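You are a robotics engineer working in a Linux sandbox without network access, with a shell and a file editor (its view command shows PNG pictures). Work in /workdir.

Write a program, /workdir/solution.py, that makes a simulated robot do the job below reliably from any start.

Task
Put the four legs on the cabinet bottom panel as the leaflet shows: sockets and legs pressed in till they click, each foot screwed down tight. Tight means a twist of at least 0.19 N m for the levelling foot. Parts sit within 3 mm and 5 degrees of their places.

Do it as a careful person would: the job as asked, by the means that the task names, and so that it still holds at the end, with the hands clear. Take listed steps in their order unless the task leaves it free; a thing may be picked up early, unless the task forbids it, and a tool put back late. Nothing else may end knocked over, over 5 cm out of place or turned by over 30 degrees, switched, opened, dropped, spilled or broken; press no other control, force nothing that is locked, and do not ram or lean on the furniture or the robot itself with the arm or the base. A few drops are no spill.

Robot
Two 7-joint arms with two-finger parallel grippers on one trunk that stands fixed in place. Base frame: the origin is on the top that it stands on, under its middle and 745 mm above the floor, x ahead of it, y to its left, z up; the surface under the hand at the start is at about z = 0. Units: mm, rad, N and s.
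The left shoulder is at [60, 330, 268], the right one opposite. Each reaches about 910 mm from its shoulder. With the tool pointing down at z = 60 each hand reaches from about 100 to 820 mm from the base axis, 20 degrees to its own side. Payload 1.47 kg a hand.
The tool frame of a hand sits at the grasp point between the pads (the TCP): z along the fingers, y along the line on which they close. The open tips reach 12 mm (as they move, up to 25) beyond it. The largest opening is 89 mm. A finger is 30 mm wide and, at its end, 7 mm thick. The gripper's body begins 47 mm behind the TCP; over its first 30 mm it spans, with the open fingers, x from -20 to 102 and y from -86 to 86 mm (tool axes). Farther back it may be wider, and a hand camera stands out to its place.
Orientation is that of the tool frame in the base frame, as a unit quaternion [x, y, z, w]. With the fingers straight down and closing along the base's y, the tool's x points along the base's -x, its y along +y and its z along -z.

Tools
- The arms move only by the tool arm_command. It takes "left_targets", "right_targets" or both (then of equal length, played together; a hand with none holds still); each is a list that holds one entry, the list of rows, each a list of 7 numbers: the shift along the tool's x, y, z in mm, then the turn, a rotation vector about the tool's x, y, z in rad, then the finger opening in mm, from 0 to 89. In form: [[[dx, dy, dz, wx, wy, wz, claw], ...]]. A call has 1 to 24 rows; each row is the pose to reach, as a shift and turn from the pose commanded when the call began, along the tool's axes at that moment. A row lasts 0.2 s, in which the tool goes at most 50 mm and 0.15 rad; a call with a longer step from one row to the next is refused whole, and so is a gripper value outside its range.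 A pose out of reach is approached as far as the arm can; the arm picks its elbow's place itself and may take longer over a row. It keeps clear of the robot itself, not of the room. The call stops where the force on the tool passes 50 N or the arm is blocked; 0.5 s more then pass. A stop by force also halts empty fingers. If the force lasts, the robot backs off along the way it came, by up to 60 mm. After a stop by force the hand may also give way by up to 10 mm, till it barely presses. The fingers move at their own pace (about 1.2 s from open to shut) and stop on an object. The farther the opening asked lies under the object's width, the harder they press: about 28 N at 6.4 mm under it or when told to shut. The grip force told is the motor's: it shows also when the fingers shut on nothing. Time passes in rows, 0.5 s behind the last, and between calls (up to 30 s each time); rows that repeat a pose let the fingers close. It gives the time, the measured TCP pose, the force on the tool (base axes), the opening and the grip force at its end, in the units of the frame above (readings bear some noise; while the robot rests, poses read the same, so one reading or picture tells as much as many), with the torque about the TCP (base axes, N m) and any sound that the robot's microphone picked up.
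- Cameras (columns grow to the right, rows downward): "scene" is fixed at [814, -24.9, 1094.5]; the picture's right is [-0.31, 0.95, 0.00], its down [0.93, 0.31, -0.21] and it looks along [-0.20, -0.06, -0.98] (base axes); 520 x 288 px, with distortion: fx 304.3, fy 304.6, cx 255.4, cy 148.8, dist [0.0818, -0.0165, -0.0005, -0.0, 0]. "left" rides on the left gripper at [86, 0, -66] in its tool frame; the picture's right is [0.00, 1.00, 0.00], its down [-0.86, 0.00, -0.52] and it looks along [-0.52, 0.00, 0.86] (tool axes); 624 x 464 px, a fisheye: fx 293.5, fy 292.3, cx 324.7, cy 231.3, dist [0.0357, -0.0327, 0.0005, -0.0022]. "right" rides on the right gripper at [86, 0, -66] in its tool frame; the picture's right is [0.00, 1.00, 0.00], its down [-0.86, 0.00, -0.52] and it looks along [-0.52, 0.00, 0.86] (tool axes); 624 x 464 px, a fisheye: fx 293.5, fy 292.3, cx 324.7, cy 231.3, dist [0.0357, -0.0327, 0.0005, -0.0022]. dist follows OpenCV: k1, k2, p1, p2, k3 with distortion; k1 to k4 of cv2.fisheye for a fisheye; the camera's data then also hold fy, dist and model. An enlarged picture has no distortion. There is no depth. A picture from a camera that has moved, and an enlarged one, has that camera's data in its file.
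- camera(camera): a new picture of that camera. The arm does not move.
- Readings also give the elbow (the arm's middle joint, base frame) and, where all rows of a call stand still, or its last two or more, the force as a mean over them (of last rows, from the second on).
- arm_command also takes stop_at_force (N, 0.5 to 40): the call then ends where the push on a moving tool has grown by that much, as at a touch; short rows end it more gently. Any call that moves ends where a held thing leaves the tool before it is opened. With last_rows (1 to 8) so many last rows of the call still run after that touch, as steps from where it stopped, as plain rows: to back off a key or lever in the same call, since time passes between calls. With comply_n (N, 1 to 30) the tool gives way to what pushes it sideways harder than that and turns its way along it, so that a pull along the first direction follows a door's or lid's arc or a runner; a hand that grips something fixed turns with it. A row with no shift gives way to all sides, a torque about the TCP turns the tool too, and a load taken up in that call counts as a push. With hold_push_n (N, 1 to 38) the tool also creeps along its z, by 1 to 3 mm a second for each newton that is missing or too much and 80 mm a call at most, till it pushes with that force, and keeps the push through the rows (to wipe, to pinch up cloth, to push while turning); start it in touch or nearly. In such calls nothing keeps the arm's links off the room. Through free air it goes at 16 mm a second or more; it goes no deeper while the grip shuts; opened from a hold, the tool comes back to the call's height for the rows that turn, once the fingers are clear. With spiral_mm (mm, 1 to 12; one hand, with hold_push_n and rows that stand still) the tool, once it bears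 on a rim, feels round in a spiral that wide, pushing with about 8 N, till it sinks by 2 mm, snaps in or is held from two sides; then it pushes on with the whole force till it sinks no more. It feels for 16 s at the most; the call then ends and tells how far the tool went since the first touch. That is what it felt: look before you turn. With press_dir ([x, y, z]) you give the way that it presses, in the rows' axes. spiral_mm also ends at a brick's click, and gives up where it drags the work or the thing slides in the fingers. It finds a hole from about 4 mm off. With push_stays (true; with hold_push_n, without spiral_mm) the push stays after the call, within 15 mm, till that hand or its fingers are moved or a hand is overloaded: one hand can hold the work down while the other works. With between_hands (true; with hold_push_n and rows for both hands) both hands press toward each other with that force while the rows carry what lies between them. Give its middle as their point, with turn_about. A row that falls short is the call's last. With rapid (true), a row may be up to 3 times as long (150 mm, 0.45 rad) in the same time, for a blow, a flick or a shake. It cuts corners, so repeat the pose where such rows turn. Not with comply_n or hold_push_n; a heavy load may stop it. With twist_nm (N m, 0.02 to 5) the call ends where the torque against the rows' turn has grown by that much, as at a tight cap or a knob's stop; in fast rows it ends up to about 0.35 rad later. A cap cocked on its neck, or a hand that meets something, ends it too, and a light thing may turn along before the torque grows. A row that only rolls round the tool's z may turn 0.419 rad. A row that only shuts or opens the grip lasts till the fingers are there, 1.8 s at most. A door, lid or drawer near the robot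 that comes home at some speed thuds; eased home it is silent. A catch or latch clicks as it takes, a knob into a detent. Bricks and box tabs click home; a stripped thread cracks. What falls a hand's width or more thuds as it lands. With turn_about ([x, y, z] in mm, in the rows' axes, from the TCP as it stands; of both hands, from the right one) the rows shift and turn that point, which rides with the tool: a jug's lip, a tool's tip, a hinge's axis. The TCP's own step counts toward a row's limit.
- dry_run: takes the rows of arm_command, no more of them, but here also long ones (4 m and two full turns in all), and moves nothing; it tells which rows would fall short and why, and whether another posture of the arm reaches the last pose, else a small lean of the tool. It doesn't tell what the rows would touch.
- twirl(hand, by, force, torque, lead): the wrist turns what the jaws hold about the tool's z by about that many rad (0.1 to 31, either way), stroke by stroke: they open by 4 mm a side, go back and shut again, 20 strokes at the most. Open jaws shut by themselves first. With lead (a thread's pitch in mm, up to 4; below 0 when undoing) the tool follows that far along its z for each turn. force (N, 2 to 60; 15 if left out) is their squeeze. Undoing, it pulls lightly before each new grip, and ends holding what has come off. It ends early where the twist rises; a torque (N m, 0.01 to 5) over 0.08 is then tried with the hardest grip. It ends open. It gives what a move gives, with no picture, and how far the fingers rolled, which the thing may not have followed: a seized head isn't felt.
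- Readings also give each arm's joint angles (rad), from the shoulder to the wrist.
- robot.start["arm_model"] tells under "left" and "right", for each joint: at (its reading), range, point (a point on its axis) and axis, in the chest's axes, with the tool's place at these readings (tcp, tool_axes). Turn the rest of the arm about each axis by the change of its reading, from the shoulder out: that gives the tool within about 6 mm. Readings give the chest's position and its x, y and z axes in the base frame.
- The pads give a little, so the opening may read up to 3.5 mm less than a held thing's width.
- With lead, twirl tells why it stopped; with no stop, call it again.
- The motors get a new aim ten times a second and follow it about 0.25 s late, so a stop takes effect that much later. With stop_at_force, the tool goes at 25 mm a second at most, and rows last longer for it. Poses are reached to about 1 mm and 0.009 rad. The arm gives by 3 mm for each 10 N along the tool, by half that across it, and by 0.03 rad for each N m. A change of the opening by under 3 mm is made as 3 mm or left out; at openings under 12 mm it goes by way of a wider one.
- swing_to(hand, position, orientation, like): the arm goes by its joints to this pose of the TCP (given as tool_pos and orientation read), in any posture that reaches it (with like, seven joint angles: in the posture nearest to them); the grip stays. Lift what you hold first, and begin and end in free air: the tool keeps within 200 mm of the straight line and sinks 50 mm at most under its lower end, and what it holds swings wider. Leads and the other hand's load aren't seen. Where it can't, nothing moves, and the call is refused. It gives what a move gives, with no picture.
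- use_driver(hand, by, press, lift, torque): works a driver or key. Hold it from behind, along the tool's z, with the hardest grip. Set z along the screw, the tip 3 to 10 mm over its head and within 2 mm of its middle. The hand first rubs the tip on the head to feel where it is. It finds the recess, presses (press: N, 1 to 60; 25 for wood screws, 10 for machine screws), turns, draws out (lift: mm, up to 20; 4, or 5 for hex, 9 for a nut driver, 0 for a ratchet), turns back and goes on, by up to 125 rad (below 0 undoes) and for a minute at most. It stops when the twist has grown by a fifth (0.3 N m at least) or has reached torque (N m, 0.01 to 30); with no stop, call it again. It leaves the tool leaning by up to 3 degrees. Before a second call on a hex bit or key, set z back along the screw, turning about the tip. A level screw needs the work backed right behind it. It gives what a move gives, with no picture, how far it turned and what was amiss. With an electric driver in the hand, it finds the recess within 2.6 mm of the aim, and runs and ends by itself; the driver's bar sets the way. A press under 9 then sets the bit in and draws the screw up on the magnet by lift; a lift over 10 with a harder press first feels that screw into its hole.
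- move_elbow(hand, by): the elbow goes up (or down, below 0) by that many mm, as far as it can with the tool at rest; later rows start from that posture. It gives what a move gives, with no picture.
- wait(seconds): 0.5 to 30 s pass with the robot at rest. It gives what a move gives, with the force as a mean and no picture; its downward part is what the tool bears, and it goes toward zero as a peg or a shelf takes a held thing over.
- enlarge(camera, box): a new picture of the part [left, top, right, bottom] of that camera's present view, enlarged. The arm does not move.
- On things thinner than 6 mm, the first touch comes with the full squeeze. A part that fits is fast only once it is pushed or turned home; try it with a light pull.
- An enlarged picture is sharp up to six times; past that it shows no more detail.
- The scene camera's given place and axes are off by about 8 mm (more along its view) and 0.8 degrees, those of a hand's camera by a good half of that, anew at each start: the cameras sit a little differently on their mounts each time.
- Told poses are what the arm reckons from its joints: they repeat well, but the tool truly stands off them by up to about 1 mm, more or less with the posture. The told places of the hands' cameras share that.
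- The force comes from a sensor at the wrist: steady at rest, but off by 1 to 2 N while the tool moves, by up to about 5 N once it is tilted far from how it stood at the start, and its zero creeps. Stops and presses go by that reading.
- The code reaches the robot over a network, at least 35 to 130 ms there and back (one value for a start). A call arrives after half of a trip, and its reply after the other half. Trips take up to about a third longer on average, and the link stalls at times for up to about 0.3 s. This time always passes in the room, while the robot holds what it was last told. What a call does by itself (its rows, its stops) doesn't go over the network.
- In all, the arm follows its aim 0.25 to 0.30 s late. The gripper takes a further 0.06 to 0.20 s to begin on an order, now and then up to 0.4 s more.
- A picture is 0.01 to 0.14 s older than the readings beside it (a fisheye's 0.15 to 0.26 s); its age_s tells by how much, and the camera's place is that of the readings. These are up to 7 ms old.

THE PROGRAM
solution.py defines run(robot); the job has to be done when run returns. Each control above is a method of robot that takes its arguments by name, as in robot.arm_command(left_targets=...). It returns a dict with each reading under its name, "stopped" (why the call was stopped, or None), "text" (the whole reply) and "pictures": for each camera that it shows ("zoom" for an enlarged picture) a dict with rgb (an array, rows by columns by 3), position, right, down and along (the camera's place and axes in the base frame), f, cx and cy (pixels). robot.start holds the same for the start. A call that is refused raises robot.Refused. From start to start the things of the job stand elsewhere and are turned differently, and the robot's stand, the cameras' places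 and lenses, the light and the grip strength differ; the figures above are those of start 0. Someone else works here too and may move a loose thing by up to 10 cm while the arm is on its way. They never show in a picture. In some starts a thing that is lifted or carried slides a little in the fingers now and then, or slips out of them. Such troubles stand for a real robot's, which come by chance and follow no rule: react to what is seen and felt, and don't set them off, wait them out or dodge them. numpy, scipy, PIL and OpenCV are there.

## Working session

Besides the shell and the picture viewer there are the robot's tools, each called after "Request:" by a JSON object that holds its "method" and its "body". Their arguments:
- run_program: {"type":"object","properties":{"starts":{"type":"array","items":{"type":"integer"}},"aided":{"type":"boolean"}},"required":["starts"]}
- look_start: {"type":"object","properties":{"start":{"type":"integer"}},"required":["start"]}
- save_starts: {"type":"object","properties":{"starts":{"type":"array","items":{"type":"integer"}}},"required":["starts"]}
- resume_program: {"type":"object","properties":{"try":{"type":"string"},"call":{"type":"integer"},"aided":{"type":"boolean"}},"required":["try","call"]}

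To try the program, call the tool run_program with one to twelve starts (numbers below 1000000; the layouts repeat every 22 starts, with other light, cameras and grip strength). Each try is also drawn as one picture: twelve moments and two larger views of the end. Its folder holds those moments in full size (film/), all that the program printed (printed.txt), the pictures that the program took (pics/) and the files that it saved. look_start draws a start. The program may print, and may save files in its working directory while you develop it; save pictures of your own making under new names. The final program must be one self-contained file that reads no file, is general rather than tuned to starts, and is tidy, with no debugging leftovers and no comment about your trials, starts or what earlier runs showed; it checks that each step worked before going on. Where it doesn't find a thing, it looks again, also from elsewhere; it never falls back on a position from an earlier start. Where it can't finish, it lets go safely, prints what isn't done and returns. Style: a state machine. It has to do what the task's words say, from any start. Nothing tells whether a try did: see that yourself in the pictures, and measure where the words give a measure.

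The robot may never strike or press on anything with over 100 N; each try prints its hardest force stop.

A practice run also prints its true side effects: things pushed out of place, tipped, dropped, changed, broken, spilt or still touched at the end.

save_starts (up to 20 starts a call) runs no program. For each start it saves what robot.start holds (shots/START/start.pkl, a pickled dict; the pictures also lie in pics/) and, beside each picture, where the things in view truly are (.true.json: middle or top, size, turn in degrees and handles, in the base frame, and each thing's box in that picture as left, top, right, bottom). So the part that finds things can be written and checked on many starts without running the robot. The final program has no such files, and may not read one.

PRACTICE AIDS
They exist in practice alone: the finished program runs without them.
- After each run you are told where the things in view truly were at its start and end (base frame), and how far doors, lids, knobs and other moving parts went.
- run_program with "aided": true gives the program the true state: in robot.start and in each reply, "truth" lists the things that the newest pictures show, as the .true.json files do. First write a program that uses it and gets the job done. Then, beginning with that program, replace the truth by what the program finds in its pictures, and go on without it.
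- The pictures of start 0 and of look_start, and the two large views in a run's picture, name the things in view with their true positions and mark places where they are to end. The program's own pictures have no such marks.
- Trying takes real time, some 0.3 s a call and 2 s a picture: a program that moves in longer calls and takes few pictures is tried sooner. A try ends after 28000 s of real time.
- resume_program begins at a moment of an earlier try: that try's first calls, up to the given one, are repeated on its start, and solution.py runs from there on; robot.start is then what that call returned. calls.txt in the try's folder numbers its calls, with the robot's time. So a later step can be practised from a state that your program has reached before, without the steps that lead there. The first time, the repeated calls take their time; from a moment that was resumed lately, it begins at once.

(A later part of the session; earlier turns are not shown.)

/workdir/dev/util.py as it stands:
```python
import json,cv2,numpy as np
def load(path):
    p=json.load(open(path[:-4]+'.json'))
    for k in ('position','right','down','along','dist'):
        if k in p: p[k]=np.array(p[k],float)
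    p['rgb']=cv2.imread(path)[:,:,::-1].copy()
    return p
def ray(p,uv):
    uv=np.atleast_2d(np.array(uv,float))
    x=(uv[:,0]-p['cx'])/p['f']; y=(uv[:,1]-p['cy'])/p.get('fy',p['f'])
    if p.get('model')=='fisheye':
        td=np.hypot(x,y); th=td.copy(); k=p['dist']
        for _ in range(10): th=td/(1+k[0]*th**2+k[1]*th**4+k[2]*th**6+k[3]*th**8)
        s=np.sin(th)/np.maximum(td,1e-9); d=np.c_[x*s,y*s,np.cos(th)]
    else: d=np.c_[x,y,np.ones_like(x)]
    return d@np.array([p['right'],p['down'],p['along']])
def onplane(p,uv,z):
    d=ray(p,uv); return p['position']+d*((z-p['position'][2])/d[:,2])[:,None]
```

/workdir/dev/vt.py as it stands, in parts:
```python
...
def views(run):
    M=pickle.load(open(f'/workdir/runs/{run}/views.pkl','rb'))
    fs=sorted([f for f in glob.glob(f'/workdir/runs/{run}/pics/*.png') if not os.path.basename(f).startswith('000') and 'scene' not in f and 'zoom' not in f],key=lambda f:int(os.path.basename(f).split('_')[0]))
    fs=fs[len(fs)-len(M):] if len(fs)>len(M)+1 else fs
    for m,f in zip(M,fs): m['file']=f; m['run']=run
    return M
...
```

```bash
cd /workdir; cat > dev/lg.sh <<'E'
#!/bin/bash
# lg.sh run from to
sed -n "/#$2 /,/#$3 /p" /workdir/runs/$1/log.txt | sed -E "s/stopped in row/STOP/; s/ \((left|right) hand\): the force on the tool changed.*//; s/ +/ /g; s/0\. /0 /g; s/'stop_at_force'/saf/; s/'hold_push_n'/push/" | cut -c1-${4:-230}
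E
chmod +x dev/lg.sh; dev/lg.sh 033_start26 66 82; echo; dev/lg.sh 033_start29 70 84; echo; dev/lg.sh 033_start28 262 306; echo; dev/lg.sh 033_start31 58 68
```

```text
 #66 79.6 l n3 [-0.32 0.39 62.6 0 0 0 0 ] -> [565.0, 94.3, 66.5] tilt[2 0] F[0.1, 0.1, -0.1] T[-0.01, 0.03, -0.01] g42.9 j7 0.45 
 #67 look 19 left [('leg socket', [565.0, 95.0, 44.0], 90.0, 0)]
PRESS_SOCKET the far left socket
 #68 81.8 l n10 [-0.04 0 19.2 0 0 0 0 ] {saf: 4} -> [565.0, 94.2, 57.5] tilt[2 0] F[0.2, 0.1, 0.3] T[-0.04, -0.01, -0.02] g42.9 j7 0.45 STOP 7
 #69 83.5 l n5 [0 0 0 0 0 0 0.] {push: 10} -> [565.0, 94.1, 55.0] tilt[-2 2] F[-4.9, 2.2, 9.3] T[0.1, 0.19, -0.03] g42.9 j7 0.45 
 #70 85.5 l n7 [0 0 0 0 0 0 0.] {push: 28} -> [567.0, 94.0, 52.7] tilt[4 2] F[-12.3, 6.7, 28.0] T[0.16, 0.37, 0.01] g42.9 j7 0.45 
 #71 87.6 l n7 [0 0 0 0 0 0 0.] {push: 37} -> [567.0, 93.9, 51.5] tilt[4 2] F[-16.2, 8.3, 34.8] T[0.28, 0.46, -0.01] g42.9 j7 0.45 
SETBACK it didn't click
RECOVER the far left socket
 #72 88.3 l n4 [ 0.31 -0.16 -78.5 0 0 0 0 ] -> [566.6, 94.0, 46.9] tilt[2 0] F[-0.3, 0.2, 0.9] T[0.08, 0.02, 0.02] g42.9 j7 0.45 STOP 1 (left hand): the force on the tool passed its limit at 50 N (the readings are from after the H
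SETBACK STOP 1 (left hand): the force on the tool passed its limit at 50 N (the readings are from after the stop); the commanded pose is now the measured one
RECOVER the far left socket
 #73 89.9 l n5 [ 0.17 -0 -83.1 0 0 0 0 ] -> [565.2, 92.5, 130.0] tilt[-2 -6] F[-0.9, -2.8, -9.1] T[-0.15, 0.02, 0.15] g42.9 j7 0.44 
AIM the far left socket
 #74 look 20 left [('leg socket', [564.0, 93.0, 109.0], 90.0, 0)]
 locate ['HOLE_PAIR'] [572.32 94.44 18. ] [-0.21 0 0 ] moved [7.35 0.13 0 ] share 0.02
 #75 91.9 l n5 [ -0.34 1.02 -170 0 0 0 0 ] -> [565.7, 92.3, 299.9] tilt[2 0] F[0.3, 0.3, 0.5] T[-0.05, 0.04, -0.01] g42.9 j7 0.44 HEARD pop
 #76 93.5 l n5 [-80.27 108.2 -0.26 0 0 0 0 ] -> [485.0, -15.7, 299.2] tilt[2 0] F[0.0, 0.4, 0.1] T[-0.06, 0.01, 0.0] g42.9 j7 0.70 
 #77 look 21 left [('leg socket', [484.0, -15.0, 279.0], 90.0, 0), ('cabinet bottom panel', [488.0, -60.0, 9.0], 90.0, 0)]
 boards [(array([488.15, -60.99, 18.78, 0.01]), 1.0), (array([ 489.09, -222.06, 18.78, 0.01]), 0.47), (array([487.06, 78.83, 18.66, 0.01]), 0.43)]
AIM the far left socket
 #78 96.6 l n6 [ 81.31 -125.54 129.36 0 0 -0.01 0 ] -> [567.5, 109.9, 171.0] tilt[-2 2] F[0.1, 0.0, -0.2] T[-0.01, 0.02, -0.01] g42.9 j7 0.42 
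 #79 97.9 l n3 [-0.35 0.46 41. 0 0 0 0 ] -> [566.7, 109.8, 129.2] tilt[-2 2] F[0.3, 0.3, 0.0] T[-0.04, 0.05, 0.0] g42.9 j7 0.43 
 #80 look 22 left [('leg socket', [565.0, 110.0, 109.0], 90.0, 0)]
 locate ['HOLE_PAIR'] [566.23 109.6 18. ] [0.48 0 0 ] moved [-0.84 0.08 0 ] share 1.00
 #81 99.3 l n3 [-0.21 0.32 61.9 0 0 0 0 ] -> [566.6, 109.3, 67.8] tilt[0 2] F[0.2, 0.2, -0.1] T[-0.04, 0.03, 0.0] g42.9 j7 0.43 
 #82 look 23 left [('leg socket', [566.0, 110.0, 47.0], 90.0, 0)]

 #70 83.3 l n2 [-0.64 0.05 0.3 0 0 0 0 ] -> [564.8, 94.1, 67.2] tilt[ 0 -4] F[-0.1, 0.4, -0.5] T[-0.05, -0.04, 0.0] g42.9 j7 0.45 
 #71 look 19 left [('leg socket', [565.0, 95.0, 44.0], 90.0, 0)]
PRESS_SOCKET the far left socket
 #72 85.4 l n10 [ 0 -0.08 19.9 0 0 0 0 ] {saf: 4} -> [564.9, 93.9, 57.8] tilt[ 2 -4] F[0.4, 0.3, -1.1] T[-0.08, -0.08, -0.1] g42.9 j7 0.45 STOP 7
 #73 87.0 l n5 [0 0 0 0 0 0 0.] {push: 10} -> [565.2, 93.6, 55.3] tilt[-2 -2] F[-5.3, 3.2, 10.2] T[0.05, 0.25, -0.16] g42.9 j7 0.45 
 #74 89.1 l n7 [0 0 0 0 0 0 0.] {push: 28} -> [567.2, 93.7, 53.5] tilt[ 4 -2] F[-11.9, 6.7, 27.1] T[0.23, 0.31, 0.02] g42.9 j7 0.46 
 #75 91.1 l n7 [0 0 0 0 0 0 0.] {push: 37} -> [567.2, 93.4, 52.9] tilt[ 4 -2] F[-16.7, 8.8, 35.8] T[0.3, 0.43, 0.01] g42.9 j7 0.46 
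SETBACK it didn't click
RECOVER the far left socket
 #76 92.5 l n4 [ 0.31 0.16 -77.1 0 0 0 0 ] -> [564.5, 93.8, 108.6] tilt[ 2 -4] F[0.0, 0.4, -0.3] T[-0.06, -0.02, -0.01] g42.9 j7 0.45 
AIM the far left socket
 #77 93.6 l n2 [ 0.86 -0.24 -21.4 0 0 0.01 0 ] -> [565.7, 93.9, 129.5] tilt[ 2 -4] F[-0.3, 0.5, -0.8] T[-0.06, -0.05, -0.01] g42.9 j7 0.45 
 #78 look 20 left [('leg socket', [565.0, 95.0, 108.0], 90.0, 3)]
 locate ['HOLE_PAIR'] [563.09 95.03 18. ] [0.28 0 0 ] moved [-2.23 0.89 0 ] share 1.00
 #79 94.9 l n3 [-2.79 -1.39 62.19 0 0 -0.01 0 ] -> [562.4, 95.2, 66.8] tilt[ 6 -6] F[-0.2, 0.6, -0.4] T[-0.09, -0.05, -0.01] g42.9 j7 0.46 
 #80 96.0 l n2 [ 0.63 0.18 -0.5 0 -0.01 0 0 ] -> [563.6, 95.7, 67.9] tilt[-6 0] F[-0.4, 0.6, -0.5] T[-0.09, -0.07, 0.0] g42.9 j7 0.45 
 #81 97.0 l n2 [-0.57 0.66 0.6 0 0.01 0 0 ] -> [562.9, 94.4, 67.8] tilt[ 6 -6] F[-0.3, 0.3, -0.4] T[-0.04, -0.06, 0.0] g42.9 j7 0.46 
 #82 98.0 l n2 [ 0.14 -0.64 0.5 0 -0.01 0 0 ] -> [563.2, 94.2, 67.0] tilt[-8 -2] F[-0.1, 0.4, -0.3] T[-0.07, -0.03, 0.0] g42.9 j7 0.46 
 #83 99.1 l n2 [-0.16 -0.84 -0.3 0 0.01 0 0 ] -> [563.1, 96.0, 67.5] tilt[ 6 -4] F[0.1, 0.1, -0.5] T[-0.02, 0.0, -0.01] g42.9 j7 0.45 
 #84 look 21 left [('leg socket', [562.0, 97.0, 45.0], 90.0, 3)]

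 #262 333.4 l n6 [ 90.21 138.24 -0.57 0 0 -0.05 0 ] -> [562.4, 94.1, 214.8] tilt[0 4] F[0.6, 0.2, -0.7] T[-0.02, 0.09, -0.01] g56.1 j7 0.48 
 #263 look 67 left [('leg socket', [562.0, 88.0, 27.0], 90.0, 0), ('cabinet leg', [562.0, 89.0, 79.0], 90.0, 0), ('levelling foot', [563.0, 94.0, 194.0], 90.0, 1)]
 locate ['LEG'] [560.87 89.19 131. ] [0.07 0 0 ] moved [-1.64 -6.16 0 ] share 0.66
 #264 334.5 l n2 [-1.43 5.05 34.08 0 0 -0.01 0 ] -> [560.5, 89.4, 180.7] tilt[0 4] F[0.6, -0.2, -0.3] T[0.03, 0.09, -0.01] g56.1 j7 0.50 
 #265 look 68 left [('leg socket', [562.0, 88.0, 27.0], 90.0, 0), ('cabinet leg', [562.0, 89.0, 79.0], 90.0, 0), ('levelling foot', [562.0, 89.0, 160.0], 90.0, 1)]
SET_FOOT the far left foot
 #266 337.8 l n13 [-0 0.07 18.25 0 0 0 0 ] {saf: 2.5} -> [560.9, 89.4, 162.9] tilt[0 4] F[1.0, -0.4, -0.1] T[0.01, 0.09, 0.01] g56.1 j7 0.51 
 #267 look 69 left [('leg socket', [562.0, 88.0, 27.0], 90.0, 0), ('cabinet leg', [562.0, 89.0, 79.0], 90.0, 0), ('levelling foot', [562.0, 89.0, 142.0], 90.0, 1)]
 #268 339.4 l n2 [ 0 0 0 0 0 0 75.3] -> [560.9, 89.4, 162.9] tilt[0 4] F[0.7, -0.1, 0.3] T[0.02, 0.1, -0.01] g75.2 j7 0.51 
 #269 340.2 l n1 [ 0 -0.11 -28.35 0 0 0 75.3 ] -> [560.9, 89.3, 190.6] tilt[0 4] F[0.2, -0.1, -0.2] T[0.04, 0.03, 0.0] g75.2 j7 0.50 
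SCREW the far left foot
 #270 341.8 l n5 [ 0 0 0 0 0 -1.85 38. ] -> [560.7, 89.4, 191.4] tilt[-3 0] F[0.8, 0.1, 0.1] T[-0.01, 0.12, -0.02] g38.5 j7 2.30 
 #271 342.8 l n2 [-0.25 0.11 3.65 0 0 0 38. ] -> [561.0, 89.4, 188.1] tilt[-4 1] F[0.8, 0.1, -0.2] T[-0.01, 0.11, -0.01] g38.5 j7 2.29 
 #272 344.8 l n8 [-0.02 0.03 7.85 0 0 0 38. ] {saf: 2} -> [561.1, 89.5, 183.1] tilt[-4 1] F[0.5, -0.1, 0.6] T[0.02, 0.11, -0.01] g38.5 j7 2.29 STOP 7
 #273 348.2 l n12 [ 0 0 0 0 0 4.7 38. ] {push: 3.2} -> [561.1, 89.6, 181.5] tilt[0 2] F[2.0, 0.5, 2.7] T[-0.07, 0.06, -0.03] g38.5 j7 -2.25 
 #274 349.2 l n2 [-0 0.01 -7. 0 0 0 38. ] -> [561.4, 89.6, 187.9] tilt[0 2] F[0.8, -0.2, -0.4] T[0.04, 0.11, -0.01] g38.5 j7 -2.25 
 #275 352.2 l n12 [ 0 0 0 0 0 -4.6 38. ] -> [560.6, 89.5, 187.1] tilt[ 0 -3] F[0.8, 0.3, 0.4] T[-0.03, 0.11, -0.01] g38.5 j7 2.19 
 #276 354.8 l n9 [ 0.02 0 8.6 0 0 0 38. ] {saf: 2} -> [561.3, 89.4, 181.3] tilt[-1 -2] F[0.2, 0.0, 0.7] T[0.06, 0.07, -0.01] g38.5 j7 2.19 STOP 9
 #277 358.1 l n12 [ 0 0 0 0 0 4.7 38. ] {push: 3.2} -> [560.9, 89.6, 179.6] tilt[-2 2] F[0.4, 0.5, 2.5] T[0.04, 0.12, 0.03] g38.5 j7 -2.35 
 #278 359.2 l n2 [ 0.01 0.02 -7. 0 0 0 38. ] -> [560.5, 89.6, 185.4] tilt[-2 0] F[0.6, 0.3, -0.2] T[-0.04, 0.09, 0.0] g38.5 j7 -2.35 
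 #279 362.2 l n12 [ 0 0 0 0 0 -4.7 38. ] -> [560.9, 89.5, 185.0] tilt[ 0 -3] F[0.3, 0.2, 0.0] T[-0.02, 0.04, -0.01] g38.5 j7 2.19 
 #280 364.7 l n9 [ 0.02 0 8.4 0 0 0 38. ] {saf: 2} -> [561.2, 89.5, 179.6] tilt[-1 -2] F[-0.2, 0.5, 0.8] T[-0.03, 0.05, -0.01] g38.5 j7 2.18 STOP 9
 #281 368.1 l n12 [ 0 0 0 0 0 4.7 38. ] {push: 3.2} -> [561.4, 89.7, 177.8] tilt[-2 2] F[0.2, 0.3, 3.3] T[0.04, 0.2, 0.04] g38.5 j7 -2.35 
 #282 369.1 l n2 [ 0.01 0.02 -7. 0 0 0 38. ] -> [560.5, 89.1, 183.6] tilt[-2 2] F[0.7, -0.3, 0.2] T[0.05, 0.11, -0.01] g38.5 j7 -2.34 
 #283 372.1 l n12 [ 0 0 0 0 0 -4.69 38. ] -> [561.0, 89.8, 183.7] tilt[ 3 -3] F[0.8, 0.0, -0.3] T[0.0, 0.1, -0.01] g38.5 j7 2.18 
 #284 373.1 l n2 [-0.57 -0.24 1.4 0 0 0 38. ] -> [560.8, 89.6, 182.8] tilt[ 3 -3] F[0.6, -0.2, -0.1] T[0.04, 0.09, -0.02] g38.5 j7 2.18 
 #285 374.2 l n2 [-0.41 -0 0.5 0 0 -0.01 38. ] -> [561.2, 88.5, 181.6] tilt[ 3 -3] F[0.7, -0.2, -0.1] T[0.05, 0.09, 0.0] g38.5 j7 2.19 
 #286 376.0 l n7 [ 0.02 -0.02 6.8 0 0 0 38. ] {saf: 2} -> [561.6, 88.2, 178.2] tilt[ 2 -1] F[0.9, -0.1, 0.6] T[0.02, 0.16, -0.01] g38.5 j7 2.19 STOP 6
 #287 379.4 l n12 [ 0 0 0 0 0 4.7 38. ] {push: 3.2} -> [560.9, 88.4, 176.5] tilt[-4 2] F[-1.0, 0.3, 2.9] T[0.02, 0.13, 0.04] g38.5 j7 -2.35 
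 #288 380.4 l n2 [ 0.03 0.02 -7. 0 0 0 38. ] -> [560.4, 88.9, 182.7] tilt[-2 0] F[0.4, 0.3, 0.7] T[-0.05, 0.07, -0.01] g38.5 j7 -2.34 
 #289 383.4 l n12 [ 0 0 0 0 0 -4.69 38. ] -> [561.3, 88.9, 182.1] tilt[-4 1] F[1.0, -0.4, 0.1] T[0.07, 0.14, -0.02] g38.5 j7 2.18 
 #290 385.9 l n9 [-0.02 0.04 8.6 0 0 0 38. ] {saf: 2} -> [561.3, 88.7, 176.5] tilt[-4 1] F[0.7, 0.2, 0.8] T[-0.01, 0.13, -0.01] g38.5 j7 2.18 STOP 9
 #291 389.3 l n12 [ 0 0 0 0 0 4.7 38. ] {push: 3.2} -> [560.8, 88.5, 174.9] tilt[0 2] F[0.2, 0.0, 2.3] T[0.04, 0.19, 0.03] g38.5 j7 -2.35 
 #292 390.3 l n2 [-0 0.01 -7. 0 0 0 38. ] -> [561.2, 89.2, 180.4] tilt[-2 0] F[0.5, -0.4, -0.4] T[0.06, 0.08, -0.01] g38.5 j7 -2.35 
 #293 393.3 l n12 [ 0 0 0 0 0 -4.7 38. ] -> [561.5, 88.9, 180.6] tilt[ 0 -3] F[0.9, -0.8, 0.7] T[0.13, 0.15, -0.01] g38.5 j7 2.18 
 #294 395.9 l n9 [ 0.02 0 8.7 0 0 0 38. ] {saf: 2} -> [561.1, 88.2, 174.9] tilt[ 2 -1] F[0.3, 0.1, 0.6] T[0.03, 0.12, 0.0] g38.5 j7 2.18 STOP 9
 #295 397.8 l n6 [ 0 0 0 0 0 2.27 38. ] {push: 3.2} -> [561.2, 88.1, 174.3] tilt[ 4 -1] F[1.1, -0.7, 2.4] T[0.0, 0.15, 0.04] g38.5 j7 -0.03 
 #296 398.8 l n2 [ 0.03 -0.01 -7. 0 0 0 38. ] -> [561.2, 88.4, 179.9] tilt[ 2 -1] F[0.8, -0.3, -0.3] T[0.05, 0.11, 0.0] g38.5 j7 -0.02 
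TIGHTEN the far left foot
 #297 400.0 l n2 [ 0 0 0 0 0 -0.54 68. ] -> [561.1, 88.3, 179.6] tilt[2 0] F[0.9, 0.1, 0.1] T[0.0, 0.14, 0.0] g68.4 j7 0.50 
 #298 402.2 l n8 [-0.06 -0 30.35 0 0 0 68. ] {saf: 3} -> [561.0, 88.4, 150.0] tilt[2 0] F[1.0, 0.1, 0.1] T[-0.01, 0.13, 0.0] g68.4 j7 0.51 
 #299 look 70 left [('leg socket', [562.0, 88.0, 27.0], 90.0, 0), ('cabinet leg', [562.0, 89.0, 79.0], 90.0, 0), ('levelling foot', [562.0, 89.0, 129.0], 113.0, 0)]
 locate ['FOOT'] [560.65 88.43 150.25] [0 0 0.] moved [-0.22 -0.77 0 ] share 0.83
 #300 404.2 l n2 [0 0 0 0 0 0 0.] -> [561.2, 89.4, 150.0] tilt[2 2] F[1.8, 2.8, 0.4] T[-0.03, 0.09, -0.02] g55.7 j7 0.50 
 #301 405.1 l n1 [0 0 0 0 0 0.05 0 ] -> [561.3, 89.4, 150.0] tilt[2 2] F[-0.3, 2.2, 0.7] T[0.09, 0.07, 0.15] g55.7 j7 0.46 
 #302 405.9 l n1 [0 0 0 0 0 0.05 0 ] -> [561.1, 88.2, 149.8] tilt[2 6] F[0.9, 0.9, 0.0] T[0.12, 0.1, -0.01] g55.7 j7 0.42 HEARD pop
 #303 406.7 l n1 [0 0 0 0 0 0.05 0 ] -> [561.5, 88.7, 149.7] tilt[-4 2] F[1.7, 0.2, 0.1] T[0.08, 0.04, 0.0] g55.7 j7 0.36 
 #304 407.5 l n1 [0 0 0 0 0 0.05 0 ] -> [561.5, 88.6, 149.7] tilt[-2 4] F[1.2, 0.0, 0.2] T[0.04, 0.11, 0.0] g55.7 j7 0.32 
 #305 408.3 l n1 [0 0 0 0 0 0.05 0 ] -> [561.6, 88.7, 149.7] tilt[-1 6] F[1.1, -0.1, 0.1] T[0.05, 0.08, 0.0] g55.7 j7 0.27 
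 #306 409.1 l n1 [0 0 0 0 0 0.05 0 ] -> [561.2, 88.6, 149.7] tilt[1 6] F[1.1, 0.5, 0.4] T[-0.01, 0.14, -0.02] g55.7 j7 0.22 

 #58 look 16 left [('leg socket', [585.0, 235.0, 31.0], 89.0, 0)]
 locate ['SOCKET'] [584.68 235.16 50 ] [-1.08 0 0 ] moved [-0.42 -0.59 0 ] share 0.86
 #59 67.7 l n2 [0 0 0 0 0 0 0.] -> [585.6, 236.0, 53.7] tilt[8 4] F[0.1, 0.0, 0.2] T[-0.02, 0.02, 0.02] g42.8 j7 0.15 
 #60 look 17 left [('leg socket', [585.0, 236.0, 31.0], 89.0, 0)]
 #61 69.1 l n4 [ 0.24 -0.12 -30 0 0 0 0 ] -> [585.6, 235.6, 84.1] tilt[8 4] F[-0.1, 0.1, -0.7] T[0.0, -0.01, 0.01] g42.8 j7 0.15 
AIM the far left socket
 #62 70.3 l n3 [ 0.68 -0.35 -85.9 0 0 0 0 ] -> [585.4, 236.3, 168.9] tilt[6 4] F[0.1, 0.1, -0.6] T[-0.03, 0.01, 0.02] g42.8 j7 0.15 
 #63 72.0 l n5 [-16.61 141.28 -1.77 0 -0.01 -0.02 0 ] -> [566.1, 95.0, 171.0] tilt[4 0] F[0.2, -0.1, 0.0] T[0.01, 0.03, 0.02] g31.6 j7 0.46 STOP 5 (left hand): the held thing left the tool; the commanded pose is now the measured o
SETBACK STOP 5 (left hand): the held thing left the tool; the commanded pose is now the measured one
RECOVER the far left socket
GIVE_UP the far left socket
 #64 look 18 left [('leg socket', [564.0, 92.0, 38.0], 122.0, 1)]
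 #65 74.2 l n2 [ 0 0 0 0 0 0 76.] -> [566.4, 95.5, 170.8] tilt[4 0] F[0.0, 0.3, -0.4] T[-0.03, -0.01, 0.03] g75.6 j7 0.46 
 #66 75.6 l n4 [ 0.52 0 -129.2 0 0 0 76. ] -> [565.2, 95.1, 299.7] tilt[6 0] F[0.4, 0.0, -0.2] T[-0.01, 0.05, 0.02] g75.6 j7 0.45 
 #67 look 19 left [('leg socket', [564.0, 92.0, 38.0], 122.0, 0)]
PARK the far left socket
 #68 77.6 l n6 [ -80.2 -180.15 -0.78 0 -0.01 0 76. ] -> [485.4, 275.9, 301.1] tilt[0 2] F[0.3, 0.1, 0.0] T[-0.01, 0.04, 0.01] g75.6 j7 0.14 
```

```bash
cd /workdir; cat > /tmp/t7.py <<'E'
exec(open('/workdir/dev/vt.py').read())
last=None
for m in views('033_start30'):
    t=[x for x in m['truth'] if 'leaflet' in x[0]]
    if t and t!=last: print(m['n'],m['call'],m['state'],m['task'],t)
    if t: last=t; 
print([ (m['call']) for m in views('033_start30') if any('leaflet' in x[0] for x in m['truth'])])
E
python3 /tmp/t7.py; grep -l comply_n runs/*/solution.py; for s in 26 27 28 29 30; do echo == $s; awk '/^TIGHTEN/{f=1} /^VERIFY|^RECOVER/{f=0} f' runs/033_start$s/log.txt | grep -E "TIGHTEN|locate|g5[0-9]" | awk '/TIGHTEN/{n=0} /g5/{n++; if(n>7) next} {print}' | sed -E "s/ +/ /g; s/0\. /0 /g; s/\[0 0 0 0 0 0.05 0 \]/r/" | cut -c1-170; done
```

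```text
0 6 calibrate the far left socket [('cabinet base leaflet', [196.0, -52.0, 133.0], 89.0, 0)]
99 487 tighten the near right foot [('cabinet base leaflet', [200.0, -54.0, 133.0], 90.0, 0)]
[6, 8, 11, 15, 18, 21, 24, 29, 31, 34, 38, 41, 44, 47, 51, 54, 57, 59, 64, 66, 74, 88, 90, 97, 100, 103, 107, 109, 114, 116, 123, 127, 131, 133, 138, 140, 147, 152, 155, 157, 161, 163, 169, 172, 176, 178, 182, 184, 190, 195, 198, 200, 204, 210, 216, 219, 223, 225, 229, 232, 239, 244, 247, 249, 253, 255, 257, 288, 299, 302, 305, 307, 311, 313, 315, 348, 361, 366, 369, 371, 375, 378, 381, 383, 385, 417, 419, 421, 423, 435, 438, 441, 443, 447, 449, 451, 487, 505, 509]
== 26
TIGHTEN the far left foot
 locate ['FOOT'] [565.74 109.37 150.25] [0 0 0.] moved [-0.7 -0.42 0 ] share 0.87
 locate ['FOOT'] [566.39 109.3 150.25] [0 0 0.] moved [-0.05 -0.48 0 ] share 0.87
 locate ['FOOT'] [566.51 109.66 150.25] [0 0 0.] moved [ 0.07 -0.13 0 ] share 0.91
 locate ['FOOT'] [566.23 109.29 150.25] [0 0 0.] moved [-0.21 -0.5 0 ] share 0.87
 locate ['FOOT'] [566.24 109.24 150.25] [0 0 0.] moved [-0.2 -0.55 0 ] share 0.87
 locate ['FOOT'] [566.27 109.3 150.25] [0 0 0.] moved [-0.17 -0.49 0 ] share 0.86
 #324 432.9 l n2 [0 0 0 0 0 0 0.] -> [565.7, 110.0, 149.6] tilt[ 0 -4] F[0.1, 0.1, 0.7] T[0.0, 0.02, 0.0] g55.7 j7 0.46 
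 #325 433.7 l n1 r -> [565.7, 110.1, 149.5] tilt[ 0 -4] F[0.1, 0.3, 0.7] T[-0.05, 0.05, 0.15] g55.7 j7 0.42 
 #326 434.6 l n1 r -> [565.7, 110.1, 149.5] tilt[ 0 -4] F[0.0, -0.1, 0.4] T[0.0, 0.03, 0.2] g55.7 j7 0.36 
 #327 435.4 l n1 r -> [565.7, 110.1, 149.5] tilt[ 0 -4] F[0.0, -0.1, 0.3] T[0.02, 0.01, 0.22] g55.7 j7 0.32 
 #328 436.2 l n1 r -> [565.7, 110.2, 149.5] tilt[ 0 -4] F[0.1, 0.3, 0.4] T[-0.04, 0.04, 0.26] g55.7 j7 0.27 
 #329 437.1 l n1 r -> [565.7, 110.2, 149.4] tilt[ 0 -4] F[0.1, 0.1, 0.2] T[-0.02, 0.05, 0.3] g55.7 j7 0.23 
 #330 437.9 l n1 r -> [565.7, 110.2, 149.4] tilt[-1 -4] F[0.1, 0.2, 0.7] T[-0.04, 0.05, 0.33] g55.7 j7 0.18 
TIGHTEN the near left foot
 locate ['FOOT'] [406.36 108.06 150.25] [0 0 0.] moved [ 0.37 -0.46 0 ] share 0.85
 locate ['FOOT'] [406.22 108.14 150.25] [0 0 0.] moved [ 0.23 -0.39 0 ] share 0.82
 #389 532.9 l n2 [0 0 0 0 0 0 0.] -> [406.8, 108.4, 149.9] tilt[2 2] F[0.0, 3.1, 0.8] T[-0.04, 0.03, -0.03] g55.7 j7 0.54 
 #390 533.7 l n1 r -> [406.8, 108.4, 149.9] tilt[2 0] F[0.4, 1.0, 0.2] T[-0.08, 0.06, 0.16] g55.7 j7 0.50 
 #391 534.6 l n1 r -> [406.8, 108.4, 149.8] tilt[2 0] F[0.5, 1.3, 0.0] T[-0.08, 0.04, 0.2] g55.7 j7 0.45 
 #392 535.4 l n1 r -> [406.8, 108.4, 149.8] tilt[2 0] F[0.3, 1.0, 0.2] T[-0.05, 0.04, 0.24] g55.7 j7 0.40 
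 #393 536.3 l n1 r -> [406.8, 108.4, 149.8] tilt[2 0] F[0.6, 0.5, 0.0] T[-0.05, 0.09, 0.28] g55.7 j7 0.35 
TIGHTEN the far right foot
 locate ['FOOT'] [ 569.39 -229.45 150.25] [0 0 0.] moved [-0.3 -0.2 0 ] share 0.84
 #450 630.0 r n2 [0 0 0 0 0 0 0.] -> [569.4, -229.3, 149.4] tilt[-8 6] F[-0.2, 0.2, 0.2] T[0.02, -0.02, -0.01] g55.7 j7 0.16 
 #451 630.8 r n1 r -> [569.4, -229.3, 149.3] tilt[-8 8] F[0.0, -0.5, 0.3] T[0.05, -0.02, 0.13] g55.7 j7 0.21 
 #452 631.7 r n1 r -> [569.4, -229.3, 149.3] tilt[-8 8] F[0.2, -0.4, 0.3] T[0.03, 0.01, 0.14] g55.7 j7 0.26 
 #453 632.5 r n1 r -> [569.4, -229.3, 149.3] tilt[-7 9] F[0.0, -0.4, -0.1] T[0.05, 0.0, 0.19] g55.7 j7 0.30 
 #454 633.4 r n1 r -> [569.4, -229.3, 149.3] tilt[-7 9] F[-0.1, 0.2, 0.1] T[0.01, -0.02, 0.22] g55.7 j7 0.35 
 #455 634.2 r n1 r -> [569.5, -229.3, 149.2] tilt[-9 9] F[-0.3, 0.0, 0.2] T[-0.01, 0.01, 0.27] g55.7 j7 0.40 
 #456 635.1 r n1 r -> [569.5, -229.3, 149.2] tilt[-9 7] F[-0.2, -0.4, 0.1] T[0.01, -0.03, 0.31] g55.7 j7 0.45 
TIGHTEN the near right foot
 locate ['FOOT'] [ 409.37 -230.83 150.25] [0 0 0.] moved [-0.11 -0.25 0 ] share 0.77
 #508 719.4 r n2 [0 0 0 0 0 0 0.] -> [408.9, -230.5, 149.3] tilt[0 0] F[0.1, 0.1, 0.4] T[0.02, 0.03, -0.02] g55.7 j7 0.24 
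 #509 720.3 r n1 r -> [408.9, -230.5, 149.3] tilt[0 0] F[0.1, -0.4, 0.3] T[0.01, 0.0, 0.15] g55.7 j7 0.29 
 #510 721.2 r n1 r -> [408.9, -230.5, 149.2] tilt[0 0] F[0.3, -0.5, 0.2] T[0.01, 0.03, 0.18] g55.7 j7 0.34 
 #511 722.0 r n1 r -> [408.9, -230.4, 149.2] tilt[0 0] F[-0.1, -0.2, 0.0] T[0.02, -0.02, 0.2] g55.7 j7 0.38 
 #512 722.9 r n1 r -> [408.9, -230.4, 149.2] tilt[0 0] F[-0.3, 0.0, -0.1] T[0.01, -0.03, 0.25] g55.7 j7 0.43 
 #513 723.7 r n1 r -> [408.9, -230.4, 149.2] tilt[0 0] F[-0.1, -0.2, 0.1] T[0.02, 0.0, 0.3] g55.7 j7 0.48 
== 27
TIGHTEN the far left foot
 locate ['FOOT'] [563.17 94.93 150.25] [0 0 0.] moved [-0.26 -0.37 0 ] share 0.82
 #295 379.4 l n2 [0 0 0 0 0 0 0.] -> [563.9, 95.1, 149.0] tilt[-4 -2] F[-0.2, -0.4, 0.4] T[0.07, -0.02, 0.02] g55.4 j7 0.48 
 #296 380.2 l n1 r -> [563.9, 95.2, 149.0] tilt[-4 -2] F[-0.2, -0.7, 0.1] T[0.08, 0.01, 0.18] g55.4 j7 0.44 
 #297 381.0 l n1 r -> [563.9, 95.2, 149.0] tilt[-4 -2] F[-0.4, -0.6, 0.1] T[0.06, -0.03, 0.22] g55.4 j7 0.39 
 #298 381.8 l n1 r -> [563.9, 95.3, 149.0] tilt[-4 -2] F[-0.4, -0.4, 0.2] T[0.07, -0.04, 0.26] g55.4 j7 0.34 
 #299 382.5 l n1 r -> [563.9, 95.3, 148.9] tilt[-4 -2] F[-0.4, -0.3, 0.3] T[0.05, -0.04, 0.29] g55.4 j7 0.30 
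 #300 383.3 l n1 r -> [563.9, 95.4, 148.9] tilt[-4 -2] F[-0.3, -0.5, 0.3] T[0.07, -0.02, 0.3] g55.4 j7 0.26 
 #301 384.1 l n1 r -> [563.9, 95.4, 148.9] tilt[-4 -1] F[-0.3, -0.4, 0.3] T[0.04, -0.01, 0.34] g55.4 j7 0.21 
TIGHTEN the near left foot
 locate ['FOOT'] [403.55 94.22 150.25] [0 0 0.] moved [-0.07 -0.85 0 ] share 0.74
 locate ['FOOT'] [403.25 94.67 150.25] [0 0 0.] moved [-0.37 -0.4 0 ] share 0.81
 locate ['FOOT'] [403.11 94.5 150.25] [0 0 0.] moved [-0.5 -0.57 0 ] share 0.79
 locate ['FOOT'] [402.98 94.33 150.25] [0 0 0.] moved [-0.64 -0.74 0 ] share 0.71
 #367 479.0 l n2 [0 0 0 0 0 0 0.] -> [402.8, 94.4, 148.7] tilt[0 6] F[-0.2, -0.5, 0.4] T[0.04, 0.01, 0.01] g55.4 j7 0.58 HEARD pop
 #368 479.8 l n1 r -> [402.9, 94.4, 148.7] tilt[0 6] F[0.0, -0.5, 0.3] T[0.02, 0.0, 0.0] g55.4 j7 0.53 
 #369 480.5 l n1 r -> [402.9, 94.3, 148.7] tilt[-2 4] F[-0.2, -0.3, 0.4] T[0.01, 0.0, 0.01] g55.4 j7 0.48 
 #370 481.3 l n1 r -> [402.9, 94.4, 148.7] tilt[-2 4] F[-0.3, -0.5, 0.5] T[0.08, -0.01, 0.0] g55.4 j7 0.43 
 #371 482.1 l n1 r -> [403.0, 94.4, 148.7] tilt[-2 4] F[0.0, -0.3, 0.5] T[0.07, -0.02, 0.01] g55.4 j7 0.38 
 #372 482.8 l n1 r -> [403.1, 94.5, 148.7] tilt[-1 6] F[0.1, -0.5, 0.5] T[0.1, -0.05, 0.01] g55.4 j7 0.33 
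 #373 483.6 l n1 r -> [403.2, 94.5, 148.7] tilt[1 6] F[0.3, -0.4, 0.3] T[0.09, -0.02, 0.0] g55.4 j7 0.28 
== 28
TIGHTEN the far left foot
 locate ['FOOT'] [560.65 88.43 150.25] [0 0 0.] moved [-0.22 -0.77 0 ] share 0.83
 #300 404.2 l n2 [0 0 0 0 0 0 0.] -> [561.2, 89.4, 150.0] tilt[2 2] F[1.8, 2.8, 0.4] T[-0.03, 0.09, -0.02] g55.7 j7 0.50 
 #301 405.1 l n1 r -> [561.3, 89.4, 150.0] tilt[2 2] F[-0.3, 2.2, 0.7] T[0.09, 0.07, 0.15] g55.7 j7 0.46 
 #302 405.9 l n1 r -> [561.1, 88.2, 149.8] tilt[2 6] F[0.9, 0.9, 0.0] T[0.12, 0.1, -0.01] g55.7 j7 0.42 HEARD pop
 #303 406.7 l n1 r -> [561.5, 88.7, 149.7] tilt[-4 2] F[1.7, 0.2, 0.1] T[0.08, 0.04, 0.0] g55.7 j7 0.36 
 #304 407.5 l n1 r -> [561.5, 88.6, 149.7] tilt[-2 4] F[1.2, 0.0, 0.2] T[0.04, 0.11, 0.0] g55.7 j7 0.32 
 #305 408.3 l n1 r -> [561.6, 88.7, 149.7] tilt[-1 6] F[1.1, -0.1, 0.1] T[0.05, 0.08, 0.0] g55.7 j7 0.27 
 #306 409.1 l n1 r -> [561.2, 88.6, 149.7] tilt[1 6] F[1.1, 0.5, 0.4] T[-0.01, 0.14, -0.02] g55.7 j7 0.22 
== 29
TIGHTEN the far left foot
 locate ['FOOT'] [562.92 95.55 150.25] [0 0 0.] moved [-0 -0.52 0 ] share 0.80
 #310 432.6 l n2 [0 0 0 0 0 0 0.] -> [562.8, 95.9, 149.7] tilt[2 2] F[-0.7, 0.1, 0.1] T[0.01, -0.1, 0.01] g55.6 j7 0.49 
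 #311 433.5 l n1 r -> [562.8, 95.9, 149.7] tilt[2 2] F[-0.4, -0.1, -0.5] T[-0.03, -0.06, 0.14] g55.6 j7 0.45 
 #312 434.3 l n1 r -> [562.8, 96.0, 149.7] tilt[2 2] F[-0.7, 0.2, 0.1] T[-0.08, -0.11, 0.19] g55.6 j7 0.40 
 #313 435.1 l n1 r -> [562.8, 96.0, 149.7] tilt[2 2] F[-0.8, 0.5, -0.2] T[-0.09, -0.11, 0.23] g55.6 j7 0.35 
 #314 436.0 l n1 r -> [562.8, 96.0, 149.7] tilt[2 2] F[-0.8, 0.2, 0.0] T[-0.06, -0.11, 0.27] g55.6 j7 0.30 
 #315 436.8 l n1 r -> [562.8, 96.0, 149.7] tilt[2 2] F[-0.9, -0.2, 0.1] T[-0.03, -0.11, 0.28] g55.6 j7 0.26 
 #316 437.6 l n1 r -> [562.8, 96.0, 149.6] tilt[2 2] F[-1.0, -0.1, 0.1] T[-0.07, -0.12, 0.33] g55.6 j7 0.21 
TIGHTEN the near left foot
 locate ['FOOT'] [404.03 94.41 150.25] [0 0 0.] moved [ 0.86 -0.85 0 ] share 0.75
 locate ['FOOT'] [403.66 94.36 150.25] [0 0 0.] moved [ 0.49 -0.9 0 ] share 0.76
 #372 527.9 l n2 [0 0 0 0 0 0 0.] -> [403.8, 94.5, 149.6] tilt[2 4] F[-0.5, 0.5, 0.3] T[-0.07, -0.08, 0.01] g55.1 j7 0.58 
 #373 528.7 l n1 r -> [403.9, 94.5, 149.6] tilt[2 4] F[-0.5, 0.0, -0.1] T[-0.05, -0.06, 0.16] g55.1 j7 0.53 
 #374 529.5 l n1 r -> [403.9, 94.5, 149.6] tilt[0 4] F[-0.5, -0.2, -0.1] T[-0.05, -0.06, 0.2] g55.1 j7 0.48 
 #375 530.4 l n1 r -> [403.9, 94.5, 149.5] tilt[0 4] F[-0.7, -0.3, -0.2] T[-0.03, -0.06, 0.25] g55.1 j7 0.43 
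 #376 531.2 l n1 r -> [403.9, 94.5, 149.5] tilt[0 4] F[-0.5, -0.5, 0.4] T[-0.02, -0.04, 0.28] g55.1 j7 0.39 
 #377 532.1 l n1 r -> [403.9, 94.5, 149.5] tilt[0 4] F[-0.3, -0.4, 0.0] T[-0.04, -0.01, 0.3] g55.1 j7 0.34 
 #378 532.9 l n1 r -> [403.9, 94.5, 149.5] tilt[1 4] F[-0.6, 0.1, 0.1] T[-0.12, -0.04, 0.35] g55.1 j7 0.29 
TIGHTEN the far right foot
 locate ['FOOT'] [ 564.75 -244.43 150.25] [0 0 0.] moved [-0.25 -0.09 0 ] share 0.70
 #441 630.9 r n2 [0 0 0 0 0 0 0.] -> [564.8, -244.0, 149.3] tilt[0 2] F[-1.3, 1.5, 0.8] T[0.1, 0.03, -0.02] g55.6 j7 0.17 
 #442 631.7 r n1 r -> [564.8, -243.9, 149.3] tilt[0 2] F[-1.6, 1.8, 0.8] T[0.03, -0.01, 0.14] g55.6 j7 0.21 
 #443 632.6 r n1 r -> [564.8, -243.9, 149.2] tilt[0 2] F[-1.6, 1.5, 1.0] T[0.07, -0.02, 0.19] g55.6 j7 0.27 
 #444 633.4 r n1 r -> [564.8, -243.9, 149.2] tilt[0 2] F[-1.4, 1.8, 0.7] T[0.04, 0.02, 0.22] g55.6 j7 0.31 
 #445 634.2 r n1 r -> [564.8, -243.9, 149.2] tilt[0 2] F[-1.4, 1.7, 0.9] T[0.05, 0.02, 0.25] g55.6 j7 0.36 
 #446 635.1 r n1 r -> [564.8, -243.9, 149.2] tilt[0 2] F[-1.3, 1.6, 0.8] T[0.04, 0.03, 0.29] g55.6 j7 0.41 
TIGHTEN the near right foot
 locate ['FOOT'] [ 405.17 -245.46 150.25] [0 0 0.] moved [ 0.26 -0.15 0 ] share 0.78
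 #509 733.6 r n2 [0 0 0 0 0 0 0.] -> [404.2, -245.2, 149.6] tilt[2 2] F[-0.3, -0.3, 0.2] T[0.07, -0.03, 0.0] g55.6 j7 0.21 HEARD pop
 #510 734.5 r n1 r -> [404.3, -245.1, 149.6] tilt[2 2] F[0.6, -0.2, 0.3] T[0.03, 0.04, 0.01] g55.6 j7 0.26 
 #511 735.3 r n1 r -> [404.3, -245.2, 149.6] tilt[4 2] F[0.3, -0.6, 1.0] T[0.1, 0.0, 0.01] g55.6 j7 0.31 
 #512 736.1 r n1 r -> [404.4, -245.2, 149.6] tilt[4 2] F[0.4, -0.2, 0.1] T[0.06, 0.07, 0.01] g55.6 j7 0.36 
 #513 737.0 r n1 r -> [404.3, -245.2, 149.6] tilt[4 2] F[0.0, 0.2, 0.6] T[-0.01, 0.02, 0.01] g55.6 j7 0.41 
 #514 737.8 r n1 r -> [404.3, -245.1, 149.6] tilt[ 4 -1] F[0.0, -0.1, 0.3] T[0.02, 0.01, 0.0] g55.6 j7 0.45 
 #515 738.6 r n1 r -> [404.6, -244.9, 149.6] tilt[ 4 -1] F[0.2, -0.2, 0.6] T[0.04, 0.05, 0.0] g55.6 j7 0.50 
== 30
TIGHTEN the far left foot
 locate ['FOOT'] [564.22 -10.48 150.25] [0 0 0.] moved [-0.17 -0.41 0 ] share 0.87
 #289 395.8 l n2 [0 0 0 0 0 0 0.] -> [564.4, -10.6, 150.0] tilt[4 2] F[-0.4, 0.3, 2.6] T[0.0, 0.04, 0.0] g55.6 j7 0.65 
 #290 396.6 l n1 r -> [564.4, -10.6, 149.9] tilt[4 2] F[-0.1, 0.4, 3.0] T[-0.03, 0.1, 0.2] g55.6 j7 0.61 
 #291 397.5 l n1 r -> [564.4, -10.7, 149.9] tilt[4 4] F[-0.1, 0.5, 2.6] T[-0.01, 0.08, 0.24] g55.6 j7 0.56 
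 #292 398.3 l n1 r -> [564.4, -10.6, 149.9] tilt[4 2] F[0.0, -0.4, 0.4] T[-0.01, -0.03, 0.27] g55.6 j7 0.52 
 #293 399.1 l n1 r -> [564.4, -10.6, 149.9] tilt[4 2] F[0.4, -0.7, 0.2] T[0.03, 0.07, 0.3] g55.6 j7 0.47 
 #294 399.9 l n1 r -> [564.4, -10.6, 149.9] tilt[4 4] F[0.2, -0.3, 0.0] T[0.01, 0.04, 0.33] g55.6 j7 0.43 
TIGHTEN the near left foot
 locate ['FOOT'] [404.55 -10.77 150.25] [0 0 0.] moved [ 0.1 -0.23 0 ] share 0.83
 #349 489.9 l n2 [0 0 0 0 0 0 0.] -> [404.4, -11.3, 150.0] tilt[2 2] F[-0.2, 0.4, 3.0] T[0.0, 0.08, 0.0] g55.6 j7 0.84 
 #350 490.7 l n1 r -> [404.4, -11.3, 150.0] tilt[0 2] F[-0.8, 0.4, 2.5] T[-0.02, 0.01, 0.14] g55.6 j7 0.80 
 #351 491.6 l n1 r -> [404.4, -11.3, 150.0] tilt[2 2] F[-0.2, 0.6, 2.6] T[-0.03, 0.1, 0.17] g55.6 j7 0.75 
 #352 492.4 l n1 r -> [404.4, -11.3, 149.9] tilt[2 2] F[-0.4, 0.3, 2.5] T[0.03, 0.04, 0.21] g55.6 j7 0.70 
 #353 493.2 l n1 r -> [404.4, -11.3, 149.9] tilt[0 2] F[-1.0, 0.0, 2.7] T[-0.02, 0.1, 0.24] g55.6 j7 0.65 
 #354 494.0 l n1 r -> [404.4, -11.3, 149.9] tilt[0 2] F[-0.9, -0.1, 2.6] T[0.0, 0.1, 0.28] g55.6 j7 0.60 
 #355 494.9 l n1 r -> [404.4, -11.3, 149.9] tilt[2 2] F[0.7, -0.5, 0.5] T[0.0, 0.1, 0.3] g55.6 j7 0.56 
TIGHTEN the far right foot
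 locate ['FOOT'] [ 562.7 -350.87 150.25] [0 0 0.] moved [ 0.16 -0.61 0 ] share 0.76
 locate ['FOOT'] [ 562.51 -350.56 150.25] [0 0 0.] moved [-0.02 -0.3 0 ] share 0.77
 locate ['FOOT'] [ 562.61 -350.76 150.25] [0 0 0.] moved [ 0.07 -0.5 0 ] share 0.74
 locate ['FOOT'] [ 562.4 -350.63 150.25] [0 0 0.] moved [-0.14 -0.37 0 ] share 0.73
 #424 596.0 r n2 [0 0 0 0 0 0 0.] -> [562.4, -351.0, 150.1] tilt[-4 -2] F[-0.6, -0.4, 0.6] T[0.01, -0.07, -0.01] g55.6 j7 -0.05 
 #425 596.8 r n1 r -> [562.4, -351.0, 150.1] tilt[-4 -2] F[-0.4, -0.4, 0.1] T[0.0, -0.06, 0.15] g55.6 j7 -0.01 
 #426 597.7 r n1 r -> [562.4, -350.9, 150.1] tilt[-4 -2] F[-0.4, -0.4, 0.5] T[0.03, -0.05, 0.18] g55.6 j7 0.04 
 #427 598.5 r n1 r -> [562.4, -350.9, 150.1] tilt[-4 -2] F[-0.2, -0.4, 0.2] T[0.03, -0.03, 0.23] g55.6 j7 0.09 
 #428 599.3 r n1 r -> [562.4, -350.9, 150.0] tilt[-4 -2] F[-0.1, -0.2, 0.4] T[-0.01, -0.01, 0.25] g55.6 j7 0.13 
 #429 600.1 r n1 r -> [562.4, -350.8, 150.0] tilt[-4 -1] F[-0.1, -0.3, 0.0] T[-0.01, -0.01, 0.29] g55.6 j7 0.19 
 #430 601.0 r n1 r -> [562.4, -350.8, 150.0] tilt[-4 -1] F[-0.8, 0.4, 0.1] T[-0.08, -0.09, 0.33] g55.6 j7 0.23 
TIGHTEN the near right foot
 locate ['FOOT'] [ 402.35 -350.7 150.25] [0 0 0.] moved [ 0.09 -0.13 0 ] share 0.80
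 #488 694.0 r n2 [0 0 0 0 0 0 0.] -> [402.1, -350.8, 148.4] tilt[-2 -2] F[-0.5, -0.6, 0.2] T[0.04, -0.05, 0.0] g55.6 j7 -0.04 HEARD pop
 #489 694.9 r n1 r -> [402.1, -350.9, 148.4] tilt[-2 -2] F[-0.1, -0.5, 0.4] T[0.03, -0.02, -0.01] g55.6 j7 0.01 
 #490 695.7 r n1 r -> [402.1, -350.8, 148.4] tilt[-2 -2] F[-0.2, -0.5, 0.8] T[0.04, -0.02, -0.01] g55.6 j7 0.06 
 #491 696.5 r n1 r -> [402.0, -350.7, 148.4] tilt[-2 -2] F[-0.7, -0.5, 0.7] T[0.01, -0.04, 0.0] g55.6 j7 0.10 
 #492 697.4 r n1 r -> [402.0, -350.7, 148.4] tilt[-2 -2] F[-0.7, -0.2, 0.5] T[0.01, -0.07, -0.01] g55.6 j7 0.15 
 #493 698.2 r n1 r -> [402.1, -350.8, 148.4] tilt[-2 -2] F[0.0, -0.4, 0.6] T[0.0, 0.0, -0.01] g55.6 j7 0.20 
 #494 699.0 r n1 r -> [402.1, -350.8, 148.4] tilt[-2 -2] F[-0.2, -0.5, 0.5] T[0.05, -0.02, 0.0] g55.6 j7 0.25 
```

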